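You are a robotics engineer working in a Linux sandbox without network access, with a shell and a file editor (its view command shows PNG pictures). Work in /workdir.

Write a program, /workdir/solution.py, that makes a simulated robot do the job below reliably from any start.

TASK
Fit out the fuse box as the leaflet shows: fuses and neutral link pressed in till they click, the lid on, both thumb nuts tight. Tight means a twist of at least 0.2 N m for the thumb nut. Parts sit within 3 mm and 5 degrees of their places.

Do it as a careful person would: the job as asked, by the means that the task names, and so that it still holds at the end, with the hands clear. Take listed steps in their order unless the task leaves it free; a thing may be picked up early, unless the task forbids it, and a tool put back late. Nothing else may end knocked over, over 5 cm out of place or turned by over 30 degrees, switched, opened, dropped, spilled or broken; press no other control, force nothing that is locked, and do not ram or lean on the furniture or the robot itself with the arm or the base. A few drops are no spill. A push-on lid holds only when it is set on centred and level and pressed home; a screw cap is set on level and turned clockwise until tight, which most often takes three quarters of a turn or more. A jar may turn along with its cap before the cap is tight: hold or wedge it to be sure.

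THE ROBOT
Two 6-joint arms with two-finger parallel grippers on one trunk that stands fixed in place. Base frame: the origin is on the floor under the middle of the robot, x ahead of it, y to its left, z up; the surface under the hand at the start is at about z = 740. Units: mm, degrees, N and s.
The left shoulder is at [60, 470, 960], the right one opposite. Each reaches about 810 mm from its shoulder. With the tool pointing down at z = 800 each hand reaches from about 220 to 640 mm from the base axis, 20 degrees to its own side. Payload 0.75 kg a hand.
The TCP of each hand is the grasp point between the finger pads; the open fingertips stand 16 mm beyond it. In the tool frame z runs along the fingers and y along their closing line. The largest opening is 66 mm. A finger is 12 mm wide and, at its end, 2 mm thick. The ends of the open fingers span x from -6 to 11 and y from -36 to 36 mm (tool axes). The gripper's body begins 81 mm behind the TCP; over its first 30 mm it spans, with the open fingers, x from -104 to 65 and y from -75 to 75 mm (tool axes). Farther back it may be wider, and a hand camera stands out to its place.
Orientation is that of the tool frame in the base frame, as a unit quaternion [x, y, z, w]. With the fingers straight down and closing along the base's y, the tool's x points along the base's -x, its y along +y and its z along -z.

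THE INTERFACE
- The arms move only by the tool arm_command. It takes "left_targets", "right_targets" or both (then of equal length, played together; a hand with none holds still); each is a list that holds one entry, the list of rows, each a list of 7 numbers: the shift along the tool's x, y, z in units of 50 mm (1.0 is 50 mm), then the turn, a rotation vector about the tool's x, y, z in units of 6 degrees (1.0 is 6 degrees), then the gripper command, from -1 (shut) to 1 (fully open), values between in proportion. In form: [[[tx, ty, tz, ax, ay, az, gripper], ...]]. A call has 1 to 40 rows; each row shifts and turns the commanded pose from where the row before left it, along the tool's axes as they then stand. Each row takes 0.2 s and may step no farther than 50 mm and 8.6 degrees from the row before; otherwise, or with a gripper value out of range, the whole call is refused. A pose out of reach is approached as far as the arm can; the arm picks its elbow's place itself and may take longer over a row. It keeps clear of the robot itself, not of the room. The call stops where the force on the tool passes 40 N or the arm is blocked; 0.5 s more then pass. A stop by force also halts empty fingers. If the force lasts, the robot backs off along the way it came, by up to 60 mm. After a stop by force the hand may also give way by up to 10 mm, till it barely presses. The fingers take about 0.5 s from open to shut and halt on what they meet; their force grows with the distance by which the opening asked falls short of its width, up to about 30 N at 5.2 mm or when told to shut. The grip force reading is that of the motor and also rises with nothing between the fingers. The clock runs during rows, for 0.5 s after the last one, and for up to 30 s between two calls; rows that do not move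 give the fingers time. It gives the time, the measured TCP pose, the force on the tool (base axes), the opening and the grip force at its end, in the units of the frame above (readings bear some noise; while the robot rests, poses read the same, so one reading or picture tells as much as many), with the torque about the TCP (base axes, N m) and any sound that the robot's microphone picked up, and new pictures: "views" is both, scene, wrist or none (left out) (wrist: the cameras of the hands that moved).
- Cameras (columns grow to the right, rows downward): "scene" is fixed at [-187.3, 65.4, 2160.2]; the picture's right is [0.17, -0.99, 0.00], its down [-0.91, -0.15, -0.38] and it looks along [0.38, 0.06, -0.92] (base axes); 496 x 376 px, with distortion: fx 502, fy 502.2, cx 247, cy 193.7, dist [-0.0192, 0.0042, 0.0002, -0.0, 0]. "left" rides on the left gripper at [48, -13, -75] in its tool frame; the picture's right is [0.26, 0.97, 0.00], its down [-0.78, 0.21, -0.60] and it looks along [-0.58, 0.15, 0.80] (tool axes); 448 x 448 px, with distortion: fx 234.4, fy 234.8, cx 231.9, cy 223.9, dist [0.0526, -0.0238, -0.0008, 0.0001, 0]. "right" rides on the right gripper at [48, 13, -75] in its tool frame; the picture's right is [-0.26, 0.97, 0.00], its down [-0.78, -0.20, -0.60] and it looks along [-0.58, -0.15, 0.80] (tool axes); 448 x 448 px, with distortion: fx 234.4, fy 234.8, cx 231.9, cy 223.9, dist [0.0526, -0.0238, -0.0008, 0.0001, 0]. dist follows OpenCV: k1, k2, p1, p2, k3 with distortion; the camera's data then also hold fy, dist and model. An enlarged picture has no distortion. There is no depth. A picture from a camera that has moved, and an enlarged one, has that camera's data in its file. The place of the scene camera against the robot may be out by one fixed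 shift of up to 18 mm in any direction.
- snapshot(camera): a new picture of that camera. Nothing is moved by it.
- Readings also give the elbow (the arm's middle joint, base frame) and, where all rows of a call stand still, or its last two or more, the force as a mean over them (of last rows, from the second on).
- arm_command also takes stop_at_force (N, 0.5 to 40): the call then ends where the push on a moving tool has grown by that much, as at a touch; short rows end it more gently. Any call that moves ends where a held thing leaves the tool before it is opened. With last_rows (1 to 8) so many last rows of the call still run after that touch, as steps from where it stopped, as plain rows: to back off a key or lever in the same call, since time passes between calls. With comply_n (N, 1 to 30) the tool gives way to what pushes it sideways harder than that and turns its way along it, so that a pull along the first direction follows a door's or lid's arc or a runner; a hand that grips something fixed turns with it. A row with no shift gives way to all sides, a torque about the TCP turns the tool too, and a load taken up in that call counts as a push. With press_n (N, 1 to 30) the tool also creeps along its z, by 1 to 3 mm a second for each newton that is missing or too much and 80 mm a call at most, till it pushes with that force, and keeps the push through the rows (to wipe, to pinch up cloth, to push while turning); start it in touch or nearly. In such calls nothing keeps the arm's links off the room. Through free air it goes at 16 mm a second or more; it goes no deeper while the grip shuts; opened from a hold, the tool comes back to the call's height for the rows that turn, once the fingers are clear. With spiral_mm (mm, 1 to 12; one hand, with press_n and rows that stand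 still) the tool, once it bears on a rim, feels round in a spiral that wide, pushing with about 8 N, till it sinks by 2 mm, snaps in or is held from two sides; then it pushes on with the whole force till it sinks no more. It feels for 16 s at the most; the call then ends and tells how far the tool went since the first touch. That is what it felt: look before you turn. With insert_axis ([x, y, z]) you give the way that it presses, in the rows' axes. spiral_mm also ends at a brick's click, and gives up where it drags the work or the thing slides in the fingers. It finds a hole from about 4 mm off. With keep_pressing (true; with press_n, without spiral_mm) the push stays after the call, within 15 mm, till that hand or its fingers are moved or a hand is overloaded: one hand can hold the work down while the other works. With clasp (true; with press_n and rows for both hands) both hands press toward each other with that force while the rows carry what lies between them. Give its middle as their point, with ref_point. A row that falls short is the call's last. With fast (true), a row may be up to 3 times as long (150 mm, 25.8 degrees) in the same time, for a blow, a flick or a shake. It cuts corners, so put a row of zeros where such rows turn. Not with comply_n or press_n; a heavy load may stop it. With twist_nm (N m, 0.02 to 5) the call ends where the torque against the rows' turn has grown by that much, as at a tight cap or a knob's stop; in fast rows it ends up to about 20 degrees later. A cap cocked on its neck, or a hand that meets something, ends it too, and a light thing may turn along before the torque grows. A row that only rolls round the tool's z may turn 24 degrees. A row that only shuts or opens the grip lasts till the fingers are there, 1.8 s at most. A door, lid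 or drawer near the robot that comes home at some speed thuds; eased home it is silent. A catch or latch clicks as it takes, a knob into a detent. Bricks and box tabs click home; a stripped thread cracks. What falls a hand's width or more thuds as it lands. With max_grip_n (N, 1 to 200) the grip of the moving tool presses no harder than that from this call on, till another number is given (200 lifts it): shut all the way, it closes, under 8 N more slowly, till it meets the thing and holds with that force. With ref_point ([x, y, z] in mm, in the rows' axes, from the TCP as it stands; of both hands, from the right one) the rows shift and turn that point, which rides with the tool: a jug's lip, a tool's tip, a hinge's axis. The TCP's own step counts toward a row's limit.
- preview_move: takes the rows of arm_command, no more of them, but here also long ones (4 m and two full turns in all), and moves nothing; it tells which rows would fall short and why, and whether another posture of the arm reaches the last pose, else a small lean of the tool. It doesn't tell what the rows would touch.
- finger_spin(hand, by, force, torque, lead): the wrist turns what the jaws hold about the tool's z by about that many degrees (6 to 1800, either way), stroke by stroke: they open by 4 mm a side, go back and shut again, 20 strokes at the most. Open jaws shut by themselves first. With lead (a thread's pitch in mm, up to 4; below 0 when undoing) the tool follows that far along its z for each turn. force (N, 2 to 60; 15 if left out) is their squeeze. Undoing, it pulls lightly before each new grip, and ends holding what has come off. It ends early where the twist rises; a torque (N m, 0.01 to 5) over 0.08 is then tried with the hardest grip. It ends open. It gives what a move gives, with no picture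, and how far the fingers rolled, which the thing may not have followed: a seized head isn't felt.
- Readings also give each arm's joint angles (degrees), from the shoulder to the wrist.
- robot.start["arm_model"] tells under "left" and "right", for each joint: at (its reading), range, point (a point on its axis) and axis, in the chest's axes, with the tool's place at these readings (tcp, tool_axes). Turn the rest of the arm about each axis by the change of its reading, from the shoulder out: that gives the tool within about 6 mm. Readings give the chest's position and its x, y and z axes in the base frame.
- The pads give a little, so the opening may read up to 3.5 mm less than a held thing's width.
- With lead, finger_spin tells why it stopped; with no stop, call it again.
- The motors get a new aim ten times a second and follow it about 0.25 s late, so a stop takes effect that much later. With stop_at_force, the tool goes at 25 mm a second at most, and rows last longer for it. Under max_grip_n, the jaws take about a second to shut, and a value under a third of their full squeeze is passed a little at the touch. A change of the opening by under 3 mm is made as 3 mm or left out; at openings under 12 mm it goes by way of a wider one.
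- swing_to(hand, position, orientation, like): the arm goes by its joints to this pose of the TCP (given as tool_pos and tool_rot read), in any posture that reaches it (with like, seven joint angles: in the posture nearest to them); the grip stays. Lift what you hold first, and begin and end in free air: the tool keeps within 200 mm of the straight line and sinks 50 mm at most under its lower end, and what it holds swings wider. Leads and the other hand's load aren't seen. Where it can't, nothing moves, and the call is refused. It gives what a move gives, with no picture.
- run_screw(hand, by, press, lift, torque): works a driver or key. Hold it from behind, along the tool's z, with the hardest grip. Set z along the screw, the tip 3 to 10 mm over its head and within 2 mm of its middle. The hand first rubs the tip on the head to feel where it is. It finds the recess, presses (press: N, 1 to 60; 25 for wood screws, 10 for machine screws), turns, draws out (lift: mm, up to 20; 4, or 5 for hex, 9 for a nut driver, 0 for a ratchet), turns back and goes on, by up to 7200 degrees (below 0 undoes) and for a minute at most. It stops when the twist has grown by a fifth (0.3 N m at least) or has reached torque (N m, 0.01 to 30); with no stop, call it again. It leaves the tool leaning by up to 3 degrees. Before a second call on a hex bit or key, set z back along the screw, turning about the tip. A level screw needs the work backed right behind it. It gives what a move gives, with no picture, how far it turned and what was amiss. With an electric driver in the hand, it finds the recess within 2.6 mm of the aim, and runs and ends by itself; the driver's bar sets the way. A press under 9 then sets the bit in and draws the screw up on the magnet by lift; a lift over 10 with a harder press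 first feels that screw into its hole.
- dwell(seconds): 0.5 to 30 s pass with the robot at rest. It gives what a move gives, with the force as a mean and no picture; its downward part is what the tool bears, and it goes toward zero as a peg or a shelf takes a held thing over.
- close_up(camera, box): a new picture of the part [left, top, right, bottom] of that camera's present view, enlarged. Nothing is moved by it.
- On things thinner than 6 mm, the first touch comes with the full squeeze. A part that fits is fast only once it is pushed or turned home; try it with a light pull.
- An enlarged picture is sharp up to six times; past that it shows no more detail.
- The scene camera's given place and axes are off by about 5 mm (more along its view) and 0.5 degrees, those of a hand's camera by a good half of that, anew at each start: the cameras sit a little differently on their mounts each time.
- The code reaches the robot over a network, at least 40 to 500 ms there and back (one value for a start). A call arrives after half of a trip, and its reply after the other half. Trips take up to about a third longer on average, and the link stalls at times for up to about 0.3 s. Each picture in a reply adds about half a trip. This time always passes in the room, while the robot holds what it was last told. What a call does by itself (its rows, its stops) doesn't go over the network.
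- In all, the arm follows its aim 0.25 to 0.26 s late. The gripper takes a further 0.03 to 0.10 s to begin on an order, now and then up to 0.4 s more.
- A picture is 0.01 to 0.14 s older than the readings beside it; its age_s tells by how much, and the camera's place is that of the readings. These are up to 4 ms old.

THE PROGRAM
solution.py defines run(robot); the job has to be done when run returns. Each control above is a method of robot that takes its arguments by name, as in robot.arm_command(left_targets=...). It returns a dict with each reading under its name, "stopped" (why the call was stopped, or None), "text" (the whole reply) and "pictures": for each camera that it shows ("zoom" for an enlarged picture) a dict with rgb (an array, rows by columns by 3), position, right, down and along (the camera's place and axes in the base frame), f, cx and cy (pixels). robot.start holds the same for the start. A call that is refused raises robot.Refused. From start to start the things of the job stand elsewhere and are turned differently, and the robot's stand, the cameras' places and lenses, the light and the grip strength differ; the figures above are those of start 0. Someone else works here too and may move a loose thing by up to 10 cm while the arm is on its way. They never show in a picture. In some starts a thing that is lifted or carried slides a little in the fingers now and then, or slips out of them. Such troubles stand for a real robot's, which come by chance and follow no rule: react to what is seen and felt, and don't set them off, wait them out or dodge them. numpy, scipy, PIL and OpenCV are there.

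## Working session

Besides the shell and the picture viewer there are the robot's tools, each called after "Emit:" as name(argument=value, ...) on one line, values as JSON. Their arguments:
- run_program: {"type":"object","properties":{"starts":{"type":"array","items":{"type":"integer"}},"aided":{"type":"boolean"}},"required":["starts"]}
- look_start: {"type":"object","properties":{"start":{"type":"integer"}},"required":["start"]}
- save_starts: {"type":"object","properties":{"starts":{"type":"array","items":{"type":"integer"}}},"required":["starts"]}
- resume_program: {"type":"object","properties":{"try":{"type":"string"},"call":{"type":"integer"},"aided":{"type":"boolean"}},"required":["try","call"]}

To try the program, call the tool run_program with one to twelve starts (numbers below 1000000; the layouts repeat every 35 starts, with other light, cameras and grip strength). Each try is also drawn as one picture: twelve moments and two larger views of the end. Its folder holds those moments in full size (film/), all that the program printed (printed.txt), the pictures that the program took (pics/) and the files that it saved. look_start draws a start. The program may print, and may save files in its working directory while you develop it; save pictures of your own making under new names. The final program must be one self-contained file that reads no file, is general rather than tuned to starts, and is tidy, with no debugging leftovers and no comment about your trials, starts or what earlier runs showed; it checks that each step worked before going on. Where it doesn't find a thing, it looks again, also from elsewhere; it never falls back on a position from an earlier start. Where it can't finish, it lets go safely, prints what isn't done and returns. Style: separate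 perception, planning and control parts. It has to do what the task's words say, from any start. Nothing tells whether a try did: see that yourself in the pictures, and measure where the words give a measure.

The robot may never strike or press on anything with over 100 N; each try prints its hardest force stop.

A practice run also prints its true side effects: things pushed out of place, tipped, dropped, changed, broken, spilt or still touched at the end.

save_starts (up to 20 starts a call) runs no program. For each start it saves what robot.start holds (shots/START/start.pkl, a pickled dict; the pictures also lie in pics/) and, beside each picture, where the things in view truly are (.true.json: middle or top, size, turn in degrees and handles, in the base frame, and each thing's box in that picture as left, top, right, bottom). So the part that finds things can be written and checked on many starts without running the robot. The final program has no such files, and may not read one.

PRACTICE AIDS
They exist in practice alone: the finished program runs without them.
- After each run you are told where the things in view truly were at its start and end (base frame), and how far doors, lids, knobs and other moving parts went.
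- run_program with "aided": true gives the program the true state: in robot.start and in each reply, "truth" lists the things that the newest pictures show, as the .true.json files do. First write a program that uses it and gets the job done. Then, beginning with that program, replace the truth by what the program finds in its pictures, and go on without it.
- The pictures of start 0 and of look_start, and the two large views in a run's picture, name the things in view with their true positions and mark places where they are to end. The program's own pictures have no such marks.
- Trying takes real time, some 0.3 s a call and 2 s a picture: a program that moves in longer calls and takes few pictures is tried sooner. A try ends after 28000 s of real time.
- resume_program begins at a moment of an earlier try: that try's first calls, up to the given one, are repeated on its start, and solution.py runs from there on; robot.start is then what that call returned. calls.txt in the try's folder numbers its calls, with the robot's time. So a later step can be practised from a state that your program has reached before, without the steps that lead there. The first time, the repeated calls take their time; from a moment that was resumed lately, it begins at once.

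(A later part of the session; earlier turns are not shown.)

```bash
cd /workdir && cat src/55_planner.py
```

```text
# =====================================================================================
# Planning: which hand takes a thing by which grip, where it puts it, and by what path.
# =====================================================================================

SIDES = ("left", "right")
DOWN = np.diag([-1.0, 1.0, -1.0])
MARGINS = np.array([1, 3, 6, 10, 16])
FINGER_COSTS, BODY_COSTS = np.array([np.inf, 5, 1.5, 0.3, 0, 0]), np.array([np.inf, np.inf, 12, 3, 1, 0])
MOVE_COST = 8.0


class Gripper:
    """The room that a gripper takes, in the tool's frame."""

    SECTIONS = ((16, -3, 10, 0, 2), (-25, -15, 18, 3, 18.5), (-52, -25, 30, 6, 26), (-81, -25, 30, 7, 26))
    BODY = [block((39, 58), 23, (-84, -65), FINGER), block((-48, 65), 75, (-150, -81), FINGER),
            block((-25, 30), 75, (-84, -71), FINGER),
            Solid([(x, y, z) for x, z in ((-40, -81), (-100, -92), (-118, -105), (-118, -145), (-40, -150))
                   for y in (-36, 36)], FINGER), block(50, 50, (-245, -150), FINGER)]

    def __init__(self):
        finger = self.fingers(0)
        self.finger = np.vstack([finger[0].skin(5), finger[1].skin(11), finger[2].skin(15)])
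        body = np.vstack([solid.skin(22 if solid.points[:, 2].min() < -100 else 13) for solid in self.BODY])
        self.body = body[np.min([solid.distance(body) for solid in self.BODY], axis=0) > -1]

    def fingers(self, gap):
        return [Solid([(x, s * (gap / 2 + y), z) for z, x0, x1, y0, y1 in pair for x in (x0, x1) for y in (y0, y1)], FINGER)
                for s in (1, -1) for pair in zip(self.SECTIONS, self.SECTIONS[1:])]

    def finger_points(self, gap):
        one = self.finger + (0, gap / 2, 0)
        return np.vstack([one, one * (1, -1, 1)])

    def points(self, gap):
        return np.vstack([self.finger_points(gap), self.body])

    def solids(self, gap):
        return self.fingers(gap) + self.BODY


GRIPPER = Gripper()


class Terrain:
    """The heights over the table of (solids, pose) pairs, widened by each of the margins."""

    CORNER, SIZE = np.array([-200.0, -1000.0]), np.array([1200, 2000])

    def __init__(self, bodies):
        self.heights = np.zeros(self.SIZE, np.int16)
        for solids, T in bodies:
            for solid in solids:
                self.draw(solid, shift(*-self.CORNER, -TABLE_Z) @ T)
        layers = [self.heights]
        for more in np.diff(MARGINS, prepend=0):
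            layers.append(cv2.dilate(layers[-1], disc(more)) + np.int16(more))
        self.layers = np.stack(layers[1:], axis=-1).reshape(-1, len(MARGINS))

    def draw(self, solid, T):
        corners = apply(T, solid.points)
        cells = np.clip(corners[:, :2].round().astype(np.int32), 0, self.SIZE - 1).astype(np.int32)
        low, high = cells.min(axis=0), cells.max(axis=0) + 1
        mask = cv2.fillConvexPoly(np.zeros(high - low, np.uint8), cv2.convexHull((cells - low)[:, ::-1].copy()), 1)
        x, y = np.ogrid[low[0]:high[0], low[1]:high[1]]
        top = np.full(mask.shape, corners[:, 2].max())
        for a, b, c, d in solid.planes @ inv(T):
            if c > 0.3:
                top = np.minimum(top, -(a * x + b * y + d) / c)
        window = self.heights[low[0]:high[0], low[1]:high[1]]
        window[:] = np.maximum(window, np.round(top) * mask)

    def level(self, poses, points):
        """For each pose, how many of the margins all of its points keep."""
        poses = np.reshape(shift(*-self.CORNER, -TABLE_Z) @ poses, (-1, 4, 4)).astype(np.float32)
        points, levels = np.c_[points, np.ones(len(points))].T.astype(np.float32), [np.zeros(0, int)]
        for first in range(0, len(poses), 500):
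            x, y, z = (poses[first:first + 500, k] @ points for k in range(3))
            cells = (np.clip(x + 0.5, 0, self.SIZE[0] - 1).astype(np.int32) * self.SIZE[1]
                     + np.clip(y + 0.5, 0, self.SIZE[1] - 1).astype(np.int32))
            levels.append((self.layers[cells] <= z[..., None]).all(axis=1).sum(axis=1))
        return np.concatenate(levels)

    def room(self, outline):
        """How far each cell is from the table's outline and from anything that stands on it."""
        table = cv2.fillConvexPoly(np.zeros(self.SIZE, np.uint8), (outline - self.CORNER)[:, ::-1].astype(np.int32), 1)
        return cv2.distanceTransform(table * (self.heights == 0), cv2.DIST_L2, 5)


def strain(q):
    """The cost of postures: it grows toward the ends of the joints' ranges and is infinite close to them."""
    values = np.stack([q[..., 1], -q[..., 1], -q[..., 2], q[..., 2], np.abs(q[..., 3]), -q[..., 4], q[..., 4],
                       np.abs(q[..., 5])], axis=-1)
    easy, limit = np.array([(50, 64), (70, 95), (-62, -33), (150, 168), (70, 150), (-32, -14), (105, 120), (125, 163)]).T
    share = np.maximum((values - easy) / (limit - easy), 0)
    return np.where(np.all(share <= 1, axis=-1), 4 * np.square(share).sum(axis=-1), np.inf)


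class Move:
    """A hand carries a thing by a grip to a target pose: its seat, a place on the table, or one in the air,
    where the other hand takes it over by the grip onward."""

    def __init__(self, cost, side, grip, target, final=False, onward=None):
        self.cost, self.side, self.grip, self.target, self.final, self.onward = cost, side, grip, target, final, onward


class Planner:
    def __init__(self, world, arms):
        self.world, self.arms = world, arms
        self.stands = [([block((-200, 118), 480, (-220, -115), FINGER), lathe(0, 0, ((-115, 100), (60, 100)), FINGER)],
                        pose(arm.shoulder)) for arm in arms.values()]

    def terrain(self, but=(), more=()):
        return Terrain([(shape.solids, T) for shape, T in self.world.bodies(but)] + self.stands + list(more))

    def tool_costs(self, side, tools, gaps, terrain, rise=40.0):
        """The cost of standing at tool poses, and of rising from them, with the fingers open by gaps."""
        arm = self.arms[side]
        costs = strain(arm.inverse(tools))
        costs[~np.isfinite(arm.inverse(shift(z=rise) @ tools)[:, 2])] = np.inf
        alive = np.isfinite(costs)
        costs[alive] += BODY_COSTS[terrain.level(tools[alive], GRIPPER.body)]
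        for gap in np.unique(gaps):
            alive = np.isfinite(costs) & (gaps == gap)
            costs[alive] += FINGER_COSTS[terrain.level(tools[alive], GRIPPER.finger_points(gap))]
        return costs

    def hold_costs(self, side, poses, grips, terrain, fitting=False):
        """The cost of holding a thing at each pose (rows) by each grip (columns)."""
        tools = np.asarray(poses)[:, None] @ np.array([grip.pose for grip in grips])
        lean = np.degrees(np.arccos(np.clip(-tools[..., 2, 2], -1, 1)))
        own = np.array([grip.cost if grip.fits or not fitting else np.inf for grip in grips])
        costs = np.where((np.abs(tools[..., 2, 1]) < 0.2) & (lean < 63), own + (1 + fitting) * (lean / 33) ** 2, np.inf)
        gaps = np.array([grip.to_leave if fitting else grip.to_take for grip in grips])
        alive = np.isfinite(costs)
        costs[alive] += self.tool_costs(side, tools[alive], np.broadcast_to(gaps, alive.shape)[alive], terrain)
        return costs

    def spare_places(self, kind, terrain, count=24):
        """Poses on free parts of the table, as near as may be to where both hands reach, and their costs."""
        spots = np.array(list(itertools.product(range(220, 620, 10), range(-400, 640, 10))))
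        room = terrain.room(self.world.table)
        lies = [turn(z=yaw) @ pose(-apply(rest, kind.shape.centre) * (1, 1, 0)) @ rest
                for rest, _ in kind.rests for yaw in range(0, 360, 30)]
        spare = []
        for lie in lies:
            cells = (spots - terrain.CORNER)[:, None] + 5 * np.unique(np.round(apply(lie, kind.hull)[:, :2] / 5), axis=0)
            spare.append(room[tuple(cells.astype(int).transpose(2, 0, 1))].min(axis=1))
        costs = np.where(np.array(spare) > 15, 35 / np.maximum(spare, 1), np.inf)
        order = costs.min(axis=0) + np.abs(spots[:, 1]) / 100 + np.abs(spots[:, 0] - 300) / 150
        poses, pose_costs = [], []
        for _ in range(count):
            best = np.argmin(order)
            if np.isfinite(order[best]):
                order[np.linalg.norm(spots - spots[best], axis=1) < 42] = np.inf
                for k in np.flatnonzero(np.isfinite(costs[:, best])):
                    poses.append(shift(*spots[best], TABLE_Z) @ lies[k])
                    pose_costs.append(costs[k, best])
        return np.reshape(poses, (-1, 4, 4)), np.array(pose_costs)

    def next_move(self, thing, seat, terrain, held=None, later=None):
        """The first move of the cheapest way to bring a thing to its seat, or None. held is the (side, grip)
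        by which it is held already; later is the terrain at the time of the last move, if that differs."""
        grips = thing.kind.grips
        goals = [self.world.box.pose @ seat.pose @ twin for twin in thing.kind.twins]

        def taking(ground):
            if held:
                return {side: np.array([0 if (side, grip) == held else np.inf for grip in grips]) for side in SIDES}
            return {side: self.hold_costs(side, [thing.pose], grips, ground)[0] for side in SIDES}

        later = later or terrain
        fits = {side: self.hold_costs(side, goals, grips, later, fitting=True) for side in SIDES}
        moves = self.cheapest(taking(later), fits, grips, goals, final=True)
        if not (moves and moves[0].cost < 2 * MOVE_COST):
            moves += (self.handover if thing.kind is PARTITION else self.relay)(thing.kind, taking(terrain), fits, later)
        return min(moves, key=lambda move: move.cost, default=None)

    @staticmethod
    def cheapest(takes, leaves, grips, targets, final=False):
        """The best move of each hand that has one, the cheapest first."""
        moves = []
        for side in SIDES:
            total = takes[side] + leaves[side] + MOVE_COST
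            if total.size and np.isfinite(total.min()):
                target, grip = np.unravel_index(total.argmin(), total.shape)
                moves.append(Move(total.min(), side, grips[grip], targets[target], final))
        return sorted(moves, key=lambda move: move.cost)

    def relay(self, kind, takes, fits, terrain):
        """Moves to a place on the table from which the seat is reached in one or two more."""
        places, place_costs = self.spare_places(kind, terrain)
        if not len(places):
            return []
        holds = {side: self.hold_costs(side, places, kind.grips, terrain) for side in SIDES}
        onward = {side: fits[side].min(axis=0) for side in SIDES}
        for _ in range(2):
            to_go = place_costs + MOVE_COST + np.min([(holds[side] + onward[side]).min(axis=1) for side in SIDES], axis=0)
            leaves = {side: holds[side] + to_go[:, None] for side in SIDES}
            onward = {side: np.minimum(onward[side], leaves[side].min(axis=0)) for side in SIDES}
        return self.cheapest(takes, leaves, kind.grips, places)

    def handover(self, kind, takes, fits, terrain):
        """Moves to a place in the air, where the other hand takes the thing over."""
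        places = np.array([shift(x, y, TABLE_Z + 150) @ turn(z=yaw) @ turn(y=pitch) for x in (260, 330) for y in (-50, 0, 50)
                           for yaw in range(0, 360, 30) for pitch in (-20, -10, 0, 10, 20)])
        holds = {side: self.hold_costs(side, places, kind.grips, terrain) for side in SIDES}
        ways = np.array([grip.pose[:3, 2] for grip in kind.grips])
        moves = []
        for giver, taker in (SIDES, SIDES[::-1]):
            ends = takes[giver][:, None] + fits[taker].min(axis=0) + np.where(ways @ ways.T < 0.35, 0, np.inf)
            pairs = np.argwhere(np.isfinite(ends))
            between_ends = holds[giver][:, pairs[:, 0]] + holds[taker][:, pairs[:, 1]]
            totals = ends[tuple(pairs.T)] + between_ends.min(axis=0) + 2 * MOVE_COST
            for k in np.argsort(totals)[:np.isfinite(totals).sum()]:
                first, second = (kind.grips[index] for index in pairs[k])
                if self.hands_apart(first, second):
                    moves.append(Move(totals[k], giver, first, places[between_ends[:, k].argmin()], onward=second))
                    break
        return moves

    @staticmethod
    def hands_apart(first, second):
        for one, other in ((first, second), (second, first)):
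            T = inv(other.pose) @ one.pose
            body, fingers = apply(T, GRIPPER.body), apply(T, GRIPPER.finger_points(one.to_take))
            if any(solid.distance(body).min() < 18 for solid in GRIPPER.BODY):
                return False
            if any(solid.distance(fingers).min() < 9 for solid in GRIPPER.solids(other.to_take)):
                return False
        return True

    def viewpoints(self, side, mount, point, distance, terrain):
        """Tool poses from which the hand's camera has a point above the fingers in its picture, the best first."""
        away = unit((point - self.arms[side].shoulder) * (1, 1, 0))
        sight = unit(mount[:3, 2] + 0.8 * EZ)
        tools, costs = [], []
        for outward, yaw, raised in itertools.product((0, 20, 40), range(0, 360, 30), (0, 15, 30)):
            R = rot(outward * np.cross(away, EZ)) @ rot(yaw * EZ) @ DOWN @ rot(raised * EY)
            tools.append(pose(point - R @ (mount[:3, 3] + distance * sight), R))
            costs.append((angle(R @ sight, -EZ) / 25) ** 2 + (angle(R[:, 2], -EZ) / 40) ** 2)
        tools = np.array(tools)
        costs = np.array(costs) + self.tool_costs(side, tools, np.full(len(tools), 66), terrain, 0)
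        costs[terrain.level(tools, GRIPPER.points(66)) < len(MARGINS)] = np.inf
        return tools[np.argsort(costs)[:np.isfinite(costs).sum()]]

    def raised(self, side, q, rise):
        """The posture with the tool higher by rise, and drawn toward the shoulder if need be."""
        arm = self.arms[side]
        T = arm.forward(q)
        inward = unit((arm.shoulder - T[:3, 3]) * (1, 1, 0))
        for pull in range(0, 200, 10) if rise > 0 else ():
            higher = arm.inverse(pose(pull * inward + rise * EZ) @ T)
            if higher[2] > min(q[2], 35) and higher[4] > 8 and np.abs(higher - q)[[3, 5]].max() < 70:
                return np.clip(higher, arm.range[:, 0] + 5, arm.range[:, 1] - 5)
        return q

    def path(self, side, first, last, points, terrain):
        """Postures, a row apart, that lead points on the tool clear of the terrain."""
        arm = self.arms[side]
        lowest = [apply(arm.forward(q), points)[:, 2].min() - TABLE_Z for q in (first, last)]
        needed = terrain.level(arm.forward(np.array([first, last])), points).min()
        best = (-1, None)
        far = np.linalg.norm((arm.forward(first) - arm.forward(last))[:2, 3]) > 60
        for height in (60 if far else 0, 90, 130, 170, 220, 300):
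            corners = [first, self.raised(side, first, height - lowest[0]), self.raised(side, last, height - lowest[1]), last]
            fine = np.vstack([np.linspace(a, b, 2 + int(4 * np.abs(b - a).max())) for a, b in zip(corners, corners[1:])])
            tools = arm.forward(fine)
            turns = Rotation.from_matrix(tools[:, :3, :3])
            rows = np.cumsum(np.r_[0, np.maximum(np.linalg.norm(np.diff(tools[:, :3, 3], axis=0), axis=1) / 36,
                                                 (turns[1:] * turns[:-1].inv()).magnitude() / RAD / 6.8)])
            level = terrain.level(tools[np.unique(np.searchsorted(rows, np.arange(0, rows[-1], 0.3)))], points).min(initial=needed)
            if level > best[0]:
                steps = np.r_[0.35, 0.7, np.ones(max(int(np.ceil(rows[-1])) - 2, 0)), 0.65, 0.3]
                marks = np.cumsum(steps) / steps.sum() * rows[-1]
                best = (level, np.array([np.interp(marks, rows, joint) for joint in fine.T]).T)
            if level >= needed:
                break
        return best[1]
```

```bash
cd /workdir && cat src/25_kinds.py src/50_world.py
```

```text
# =====================================================================================
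# The kinds of things: how they lie, how they are found and held, and where they belong.
# =====================================================================================

TIP = np.array([3.5, 0.0, 16.0])


class Grip:
    """The tool's pose in a thing's frame and the width between the fingers. Only a grip that fits may
    be used to put the thing into the box."""

    def __init__(self, T, width, cost, fits):
        self.pose, self.width, self.cost, self.fits = T, width, cost, fits
        self.to_take, self.to_leave = min(width + 14, 66), min(max(width + 7, 14), 66)


def pinch(axis, width, tips, leans, way_in=-EZ, cost=0.0, fits=True, tip=TIP):
    """Grips that close along an axis with the fingertips at given points, leaning about that axis."""
    grips = []
    for point, lean, sign in itertools.product(tips, leans, SIGNS):
        z = rot(lean * axis) @ way_in
        R = np.c_[np.cross(sign * axis, z), sign * axis, z]
        grips.append(Grip(pose(point - R @ tip, R), width, cost, fits))
    return grips


class Kind:
    """mark is a patch to look for: its colour's name, its middle, its radius and how far off it may seem.
    rests are turns that leave the thing lying on a table, each with the headings to be told apart.
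    twins are the headings at which it is the same again. Its weight is in N."""

    def __init__(self, name, shape, mark, rests, grips=(), twins=(0, 180), weight=0.0):
        self.name, self.shape, self.grips, self.weight = name, shape, grips, weight
        self.colour, self.mark, self.mark_radius, self.slack = mark
        self.twins = [turn(z=a) for a in twins]
        self.hull = Solid(shape.points, GREY).skin(shape.radius / 6)
        self.rests = [(self.grounded(T), headings) for T, headings in rests]

    def grounded(self, T):
        """The pose raised or lowered till the thing just touches the plane z = 0."""
        return shift(z=-apply(T, self.shape.points)[:, 2].min()) @ T

    def settled(self, T):
        """The pose on the table that a thing falls into from T."""
        ups = [(rest @ twin)[2, :3] for rest, _ in self.rests for twin in self.twins]
        up = T[:3, :3] @ max(ups, key=lambda up: up @ T[2, :3])
        return shift(z=TABLE_Z) @ self.grounded(nudge(T, np.r_[0, 0, 0, unit(np.cross(up, EZ)) * angle(up, EZ)]))


UPRIGHT, ON_SIDE = turn(), turn(x=90)
HALF_ROUND, ALL_ROUND, FACING = range(0, 180, 12), range(0, 360, 12), range(-30, 31, 5)
LEANS = (-50, -40, -30, -20, -10, 0, 10, 20, 30, 40, 50)


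def sideways(width, height):
    """Grips from foot to top on a thing that lies on its side."""
    return [grip for s in SIGNS for grip in pinch(EZ, width, [(0, 0, height)], LEANS, s * EY, 1.0, False)]


def endways(width, y, z, leans, cost):
    """Grips on the two ends of a thing, beside its blades. At a lean of 90 they come straight at its side."""
    return [grip for s in SIGNS for grip in pinch(-s * EX, width, [(0, s * y, z)], leans, cost=cost, fits=False)]


def grommet_kind(name, half):
    return Kind(name, grommet_shape(half), ("black", (0, 0, 13), 12, 12), [(UPRIGHT, HALF_ROUND)],
                pinch(EY, 17.9, [(0, 0, 13)], LEANS) + pinch(EY, 17.9, [(0, 0, 18)], LEANS, cost=1.5)
                + pinch(EX, 2 * half, [(0, 0, 12)], LEANS[1::2], cost=3.0, fits=False))


def cover_kind(name, colour):
    return Kind(name + " cover", cover_shape(colour), (name, (0, 0, 12), 35, 24), [(UPRIGHT, range(0, 180, 5))],
                pinch(EX, 43.4, [(0, 0, 12)], LEANS) + pinch(EY, 11.4, [(0, 0, 12)], LEANS)
                + pinch(EY, 11.4, [(-14, 0, 12), (14, 0, 12)], LEANS, cost=2.0))


BOX = Kind("fuse box", box_shape(), ("brown", (0, 0, 30), 55, 40), [(UPRIGHT, FACING)])
LEAFLET = Kind("leaflet", leaflet_shape(), ("pale", (40, 0, 80), 70, 130), [(UPRIGHT, FACING)])
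RACK = Kind("rack", rack_shape(), ("brown", (0, 0, 25), 35, 25), [(UPRIGHT, FACING)])
WIDE_GROMMET, NARROW_GROMMET = grommet_kind("wide grommet", 27), grommet_kind("narrow grommet", 19)
FUSE = Kind("fuse", fuse_shape(), ("pale", (0, 0, 20), 16, 12), [(UPRIGHT, HALF_ROUND), (ON_SIDE, ALL_ROUND)],
            pinch(EY, 28.2, [(0, 0, 23)], LEANS) + pinch(EY, 28.2, [(0, 0, 28)], LEANS, cost=1.0) + sideways(39.6, 20)
            + endways(55.8, 5.5, 28.5, (40, 45, 50), 0.0) + endways(55.8, 8, 24, [70], 3.0)
            + endways(55.8, 8, 13, [110], 3.0) + endways(55.8, 7, 8, (120, 130, 140), 3.0))
LINK = Kind("neutral link", link_shape(), ("blue", (0, 0, 22), 16, 9), [(UPRIGHT, HALF_ROUND), (ON_SIDE, ALL_ROUND)],
            pinch(EY, 13.6, [(0, 0, 31)], LEANS) + pinch(EX, 43.6, [(0, 0, 35)], (*LEANS, -45, 45), cost=0.5)
            + sideways(47.4, 24) + endways(43.6, 0, 36, (60, 75, 90), 1.0) + endways(54.4, 6, 6.5, (120, 130, 140), 4.0))
PARTITION = Kind("partition", Shape([block(44, 1.5, (0, 66), ORANGE)], 1.2), ("brown", (0, 0, 33), 25, 12),
                 [(ON_SIDE, HALF_ROUND)], pinch(EY, 3, [(0, 0, 53)], LEANS)
                 + pinch(EY, 3, [(-15, 0, 53), (15, 0, 53)], LEANS, cost=1.0)
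                 + pinch(EY, 3, [(-28, 0, 51), (28, 0, 51)], (*LEANS, -60, 60), cost=2.0, fits=False))
GREEN_COVER, YELLOW_COVER = cover_kind("green", GREEN), cover_kind("yellow", YELLOW)
LID = Kind("lid", lid_shape(), ("yellow", (-51, 0, LID_HEIGHT), 8, 4), [(UPRIGHT, range(0, 360, 5))],
           pinch(EX, 15, [(0, 0, 61)], LEANS[1:-1]), twins=[0], weight=3.0)
NUT_WIDTH = 27.0
NUT = Kind("thumb nut", nut_shape(), ("red", (0, 0, 14), 9, 4), [(UPRIGHT, [0])],
           [grip for axis in (rot(a * EZ) @ EY for a in range(0, 180, 30))
            for grip in pinch(axis, NUT_WIDTH, [(0, 0, 5)], [0], tip=TIP * EZ)
            + pinch(axis, NUT_WIDTH, [(0, 0, 10)], (-45, -30, -15, 15, 30, 45), cost=1.0, fits=False)], range(0, 360, 30))


class Seat:
    """A place in the box for one thing. entry is how high above it the thing first has to fit. half is half
    the length of what goes in, where that fits closely from end to end."""

    DIP = 8.0

    def __init__(self, name, kind, T, entry, presses=(12, 24, 29), half=0.0, clicks=False):
        self.name, self.kind, self.pose, self.entry, self.presses = name, kind, T, entry, presses
        self.half, self.clicks = half, clicks

    def receives(self, T, aim):
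        """Whether a thing at a pose from the seat's is inside the mouth with both ends, as it was aimed to be."""
        reach = self.half or min(self.kind.shape.high[0], 48)
        ends = np.array([(-reach, 0, 0), (reach, 0, 0)])
        offsets = apply(T, ends) - ends
        return np.abs(offsets[:, :2]).max() < 3.2 and offsets[:, 2].max() < max(aim[2, 3] + 4, self.entry - 9)

    @staticmethod
    def holds(T, share=1.0):
        """Whether a thing at a pose from the seat's is within a share of the tolerance."""
        miss = between(np.eye(4), T)
        return np.linalg.norm(miss[:3]) < 3 * share and np.linalg.norm(miss[3:]) < 5 * share

    def way_in(self, end, sway):
        """Poses, from the seat's, that lead the thing into the mouth. A close fit goes in by the corner at one
        end, which is then drawn up against its side of the mouth. A loose one sways on its way down."""
        if not self.half:
            phases, heights = np.linspace(0, 4 * np.pi, 17), np.linspace(5, -9, 17)
            return [shift(end * sway * np.sin(phase), 0.5 * sway * np.sin(phase / 2), self.entry + height)
                    for phase, height in zip(phases, heights)][::1 if sway else 4]
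        slant, beyond = np.degrees(np.arcsin(self.DIP / 2 / self.half)), 2 + 0.5 * sway
        keys = ((0, -3, 5, 1), (4, -3, 1.5 - self.DIP, 1), (8, beyond, 1 - self.DIP, 1), (10, beyond, 1 - self.DIP, 1),
                (14, beyond, -3 - self.DIP, 0.5), (18, 0, -7 - self.DIP, 0))
        rows, *columns = np.transpose(keys)
        return [shift(end * (self.half + x), 0, self.entry + z) @ turn(y=end * slant * share) @ shift(-end * self.half)
                for x, z, share in np.transpose([np.interp(np.arange(19), rows, column) for column in columns])]


ACROSS, FIRMLY = turn(z=90), (25, 29, 32)
STEPS = (
    [Seat("far left grommet", NARROW_GROMMET, shift(93.05, 30, 10) @ ACROSS, 26, FIRMLY, half=14),
     Seat("far right grommet", NARROW_GROMMET, shift(93.05, -34, 10) @ ACROSS, 26, FIRMLY, half=14),
     Seat("near grommet", WIDE_GROMMET, shift(-93.05, 0, 10) @ ACROSS, 26, FIRMLY, half=22)],
    [*(Seat(f"fuse L{k + 1}", FUSE, shift(0, y, 15.2), 27.5, FIRMLY, clicks=True) for k, y in enumerate(WAYS[:3])),
     Seat("neutral link", LINK, shift(0, WAYS[3], 15.2), 27.5, FIRMLY, clicks=True)],
    [Seat(f"partition {k + 1}", PARTITION, shift(0, y, 6), 22, half=44) for k, y in enumerate(GUIDES)],
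    [Seat("green cover", GREEN_COVER, shift(58, 0, 29.9) @ ACROSS, 13.2),
     Seat("yellow cover", YELLOW_COVER, shift(-58, 0, 29.9) @ ACROSS, 13.2)],
    [Seat("lid", LID, shift(z=WALL_TOP), 12.5)],
    [Seat(name + " thumb nut", NUT, shift(x, y, WALL_TOP + LID_HEIGHT), STUD_TOP - WALL_TOP - LID_HEIGHT)
     for name, (x, y) in zip(("far", "near"), POSTS)],
)


# =====================================================================================
# Perception, third layer: one Kalman filter over the poses of tools, cameras and things.
# =====================================================================================

class Belief:
    """The joint covariance of the nudges by which all frames may be wrong."""

    def __init__(self):
        self.covariance = np.zeros((0, 0))
        self.frames = []

    def admit(self, frame, covariance):
        first = len(self.covariance)
        self.covariance = block_diag(self.covariance, covariance)
        self.frames.append(frame)
        return slice(first, len(self.covariance))

    def rewrite(self, rows, slopes, noise):
        """Replaces some of the errors by a linear function of all of them, plus fresh noise."""
        cross = slopes @ self.covariance
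        self.covariance[rows], self.covariance[:, rows] = cross, cross.T
        self.covariance[rows, rows] = cross @ slopes.T + noise

    def learn(self, slopes, information, pull):
        """Takes in a measurement, in information form, of the nudge that slopes describes."""
        cross = self.covariance @ slopes.T
        gain = cross @ np.linalg.inv(np.eye(6) + information @ slopes @ cross)
        narrowed = self.covariance - gain @ information @ cross.T
        self.covariance = (narrowed + narrowed.T) / 2
        for frame in self.frames:
            frame.correct(gain[frame.rows] @ pull)


class Frame:
    """A pose on a parent frame; without a parent it is given in the base frame."""

    def __init__(self, belief, local, covariance, parent=None):
        self.belief, self.local, self.parent = belief, local, parent
        self.rows = belief.admit(self, covariance)

    @property
    def pose(self):
        return self.local if self.parent is None else self.parent.pose @ self.local

    def slopes(self):
        """The nudge of the pose, in base axes, for each error in the belief."""
        J = np.zeros((6, len(self.belief.covariance)))
        if self.parent is None:
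            J[:, self.rows] = np.eye(6)
            return J
        R = self.parent.pose[:3, :3]
        J[:, self.rows] = reframe(R)
        return J + lever(R @ self.local[:3, 3]) @ self.parent.slopes()

    def seen_from(self, other):
        """The pose in another frame, and its slopes."""
        if other is None:
            return self.pose, self.slopes()
        A, B = other.pose, self.pose
        return inv(A) @ B, reframe(A[:3, :3].T) @ (self.slopes() - lever(B[:3, 3] - A[:3, 3]) @ other.slopes())

    def correct(self, change):
        self.local = nudge(self.local, change)

    def ride(self, parent):
        """Changes the parent and keeps the pose."""
        self.local, slopes = self.seen_from(parent)
        self.parent = parent
        self.belief.rewrite(self.rows, slopes, 0)

    def put(self, parent, local, covariance):
        """Forgets what was known and starts afresh."""
        self.parent, self.local = parent, local
        self.belief.rewrite(self.rows, np.zeros((6, len(self.belief.covariance))), covariance)

    def doubt(self, covariance):
        self.belief.covariance[self.rows, self.rows] += covariance


class Tool(Frame):
    """Where a hand truly is: the motors' readings with an offset for each joint, and a small remainder
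    that changes from place to place."""

    REMAINDER = spread(1.0, 0.25)

    def __init__(self, belief, kinematics, posture):
        self.kinematics, self.posture, self.known_at = kinematics, posture, kinematics.forward(posture)
        self.offsets, self.remainder = np.zeros(6), np.zeros(6)
        super().__init__(belief, None, block_diag(spread(0.6, 0.9, 1.2, 1.5, 2.5, 1.5), self.REMAINDER))

    @property
    def pose(self):
        return nudge(self.kinematics.forward(self.posture + self.offsets), self.remainder)

    def slopes(self):
        J = np.zeros((6, len(self.belief.covariance)))
        J[:, self.rows] = np.c_[self.kinematics.jacobian(self.posture + self.offsets), np.eye(6)]
        return J

    def correct(self, change):
        self.offsets, self.remainder = self.offsets + change[:6], self.remainder + change[6:]

    def doubt(self, covariance):
        super().doubt(block_diag(np.zeros((6, 6)), covariance))

    def read(self, posture):
        """Takes a new reading; the farther the hand has gone, the less is known of the remainder."""
        self.posture, T = posture, self.kinematics.forward(posture)
        distance = np.linalg.norm(between(self.known_at, T) * (1, 1, 1, 3, 3, 3))
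        if distance > 10:
            kept = np.exp(-(distance / 130) ** 2)
            rows = slice(self.rows.start + 6, self.rows.stop)
            self.belief.rewrite(rows, kept * np.eye(len(self.belief.covariance))[rows], (1 - kept ** 2) * self.REMAINDER)
            self.remainder, self.known_at = kept * self.remainder, T

    def reading_for(self, T):
        """The posture that the motors have to read for the hand to be truly at T."""
        return self.kinematics.inverse(nudge(T, -self.remainder)) - self.offsets


class Thing(Frame):
    def __init__(self, belief, kind):
        super().__init__(belief, np.eye(4), np.zeros((6, 6)))
        self.kind, self.shape = kind, kind.shape
        self.known, self.seat = False, None

    def rest(self):
        """Takes in that the thing lies on the table."""
        information = np.diag(np.square([0, 0, 1 / 0.3, 1 / 0.15, 1 / 0.15, 0]))
        self.belief.learn(self.slopes(), information, information @ between(self.pose, self.kind.settled(self.pose)))
        self.local = self.kind.settled(self.local)


SEARCH_ORDER = ([LEAFLET], [RACK], [BOX], [GREEN_COVER], [YELLOW_COVER], [LID], [LINK], [NUT] * 2, [FUSE] * 3,
                [WIDE_GROMMET, NARROW_GROMMET, NARROW_GROMMET])
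SEEN, SURE, FEW_POINTS, SURPRISE = 0.4, 0.6, 25, 20.0


class World:
    def __init__(self):
        self.belief = Belief()
        self.groups = [[Thing(self.belief, kind) for kind in kinds] for kinds in SEARCH_ORDER]
        self.things = sum(self.groups, []) + [Thing(self.belief, PARTITION) for _ in RACK_SLOTS]
        self.box, self.rack = self.all(BOX)[0], self.all(RACK)[0]
        self.overhead = Frame(self.belief, np.eye(4), np.zeros((6, 6)))
        self.table = None

    def all(self, kind):
        return [thing for thing in self.things if thing.kind is kind]

    def bodies(self, but=()):
        return [(thing.shape, thing.pose) for thing in self.things if thing.known and thing not in but]

    def match(self, view, camera, frame, shape, others, leeway=np.zeros((6, 6))):
        """Looks for a frame's shape in a picture. leeway is a covariance by which it may have moved."""
        guess, slopes = frame.seen_from(camera)
        own = slopes[:, frame.rows][:, :6]
        covariance = 2.5 * slopes @ self.belief.covariance @ slopes.T + own @ leeway @ own.T + spread(0.7, 0.5)
        into = inv(camera.pose)
        return search(view, shape, guess, covariance, [(other, into @ T) for other, T in others])

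    def accept(self, view, camera, frame, shape, fit, allow=None):
        """Lets the filter learn from a fit, which can be no truer than the shape that was fitted. If the fit
        is a surprise, allow is called first, to widen the doubt that can explain it."""
        middle = apply(fit.pose, shape.centre)
        distance, ray = np.linalg.norm(middle), unit(middle)
        flaw = 0.25 / shape.radius
        floor = spread(0.15 + 0.4 * distance / view.f, flaw / RAD)
        floor[:3, :3] += np.outer(ray, ray) * (flaw * distance) ** 2
        arm = lever(fit.pose[:3, 3] - middle)
        soften = np.linalg.inv(np.eye(6) + fit.information @ arm @ floor @ arm.T)
        guess, slopes = frame.seen_from(camera)
        information = soften @ fit.information
        pull = information @ between(guess, fit.pose) + soften @ fit.pull
        expected = information + information @ slopes @ self.belief.covariance @ slopes.T @ information
        if allow and pull @ np.linalg.solve(expected + 1e-6 * np.eye(6), pull) > SURPRISE:
            allow()
        self.belief.learn(slopes, information, pull)

    def locate(self, view, camera, thing, hands=(), leeway=None):
        """The best fit of a thing in a picture. With a leeway it is also sought where it may have shifted to."""
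        others = self.bodies(but=[thing]) + list(hands)
        fit = self.match(view, camera, thing, thing.shape, others)
        if leeway is not None and fit.count >= FEW_POINTS and fit.support < SURE:
            moved = self.match(view, camera, thing, thing.shape, others, leeway)
            if moved.count >= FEW_POINTS and moved.merit > fit.merit + 0.06:
                return moved
        return fit

    def update(self, view, camera, thing, fit, leeway=None):
        """Learns from a fit of a thing. A surprise is put down to the leeway, or for the box to the arm."""
        def allow():
            if thing is not self.box:
                thing.doubt(spread(2, 2) if leeway is None else leeway)
            elif camera.parent:
                camera.parent.doubt(spread(2, 0.5))

        self.accept(view, camera, thing, thing.shape, fit, allow)

    def observe(self, view, camera, thing, hands=(), leeway=None):
        """Updates a thing from a picture. True if it was seen, False if it is missing, None if it is out of
        sight. Without a leeway the thing is only a landmark, and is passed over unless it is clearly seen."""
        fit = self.locate(view, camera, thing, hands, leeway)
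        if fit.count < FEW_POINTS:
            return None
        least = 0.75 * SEEN if thing is self.box else 1.3 * SEEN if leeway is None else SEEN
        if fit.support >= least:
            self.update(view, camera, thing, fit, leeway)
        return fit.support >= least

    def recognise(self, view, camera, thing, hands, fit):
        """Seeks a loose thing afresh in a picture. Tells whether it lies otherwise than a doubtful fit says."""
        others = self.bodies(but=[thing])
        T = Finder(top_view([view])).find([thing.kind], others)[0]
        if T is None:
            return False
        into = inv(camera.pose)
        other = refine(view, thing.shape, into @ T, into @ T, spread(2, 2),
                       [(shape, into @ place) for shape, place in others + list(hands)])
        if other.count < FEW_POINTS or other.support < max(SEEN, fit.support + 0.08):
            return False
        self.spot(thing, camera, other.pose)
        return True

    def discover(self, top, camera):
        """Looks for the things that aren't known in a top view that was made from a camera's pictures."""
        finder = Finder(top)
        for group in self.groups:
            missing = [thing for thing in group if not thing.known]
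            for thing, T in zip(missing, finder.find([t.kind for t in missing], self.bodies()) if missing else ()):
                if T is not None:
                    self.spot(thing, camera, inv(camera.pose) @ T)
        return finder

    def spot(self, thing, camera, local):
        """Takes in a thing that was found on the table, at a pose in the camera's frame."""
        ray = unit(local[:3, 3])
        covariance = spread(1.5, 3.0)
        covariance[:3, :3] += np.outer(ray, ray) * 200.0 ** 2
        thing.put(camera, local, covariance)
        thing.ride(None)
        thing.rest()
        thing.known = True
        if thing is self.rack:
            for partition, y in zip(self.all(PARTITION), RACK_SLOTS):
                if not partition.known and partition.parent is None:
                    partition.put(thing, shift(0, y, 6), spread(1.5, 0.7, 0.3, 3, 0.3, 0.7))
                    partition.known = True
```

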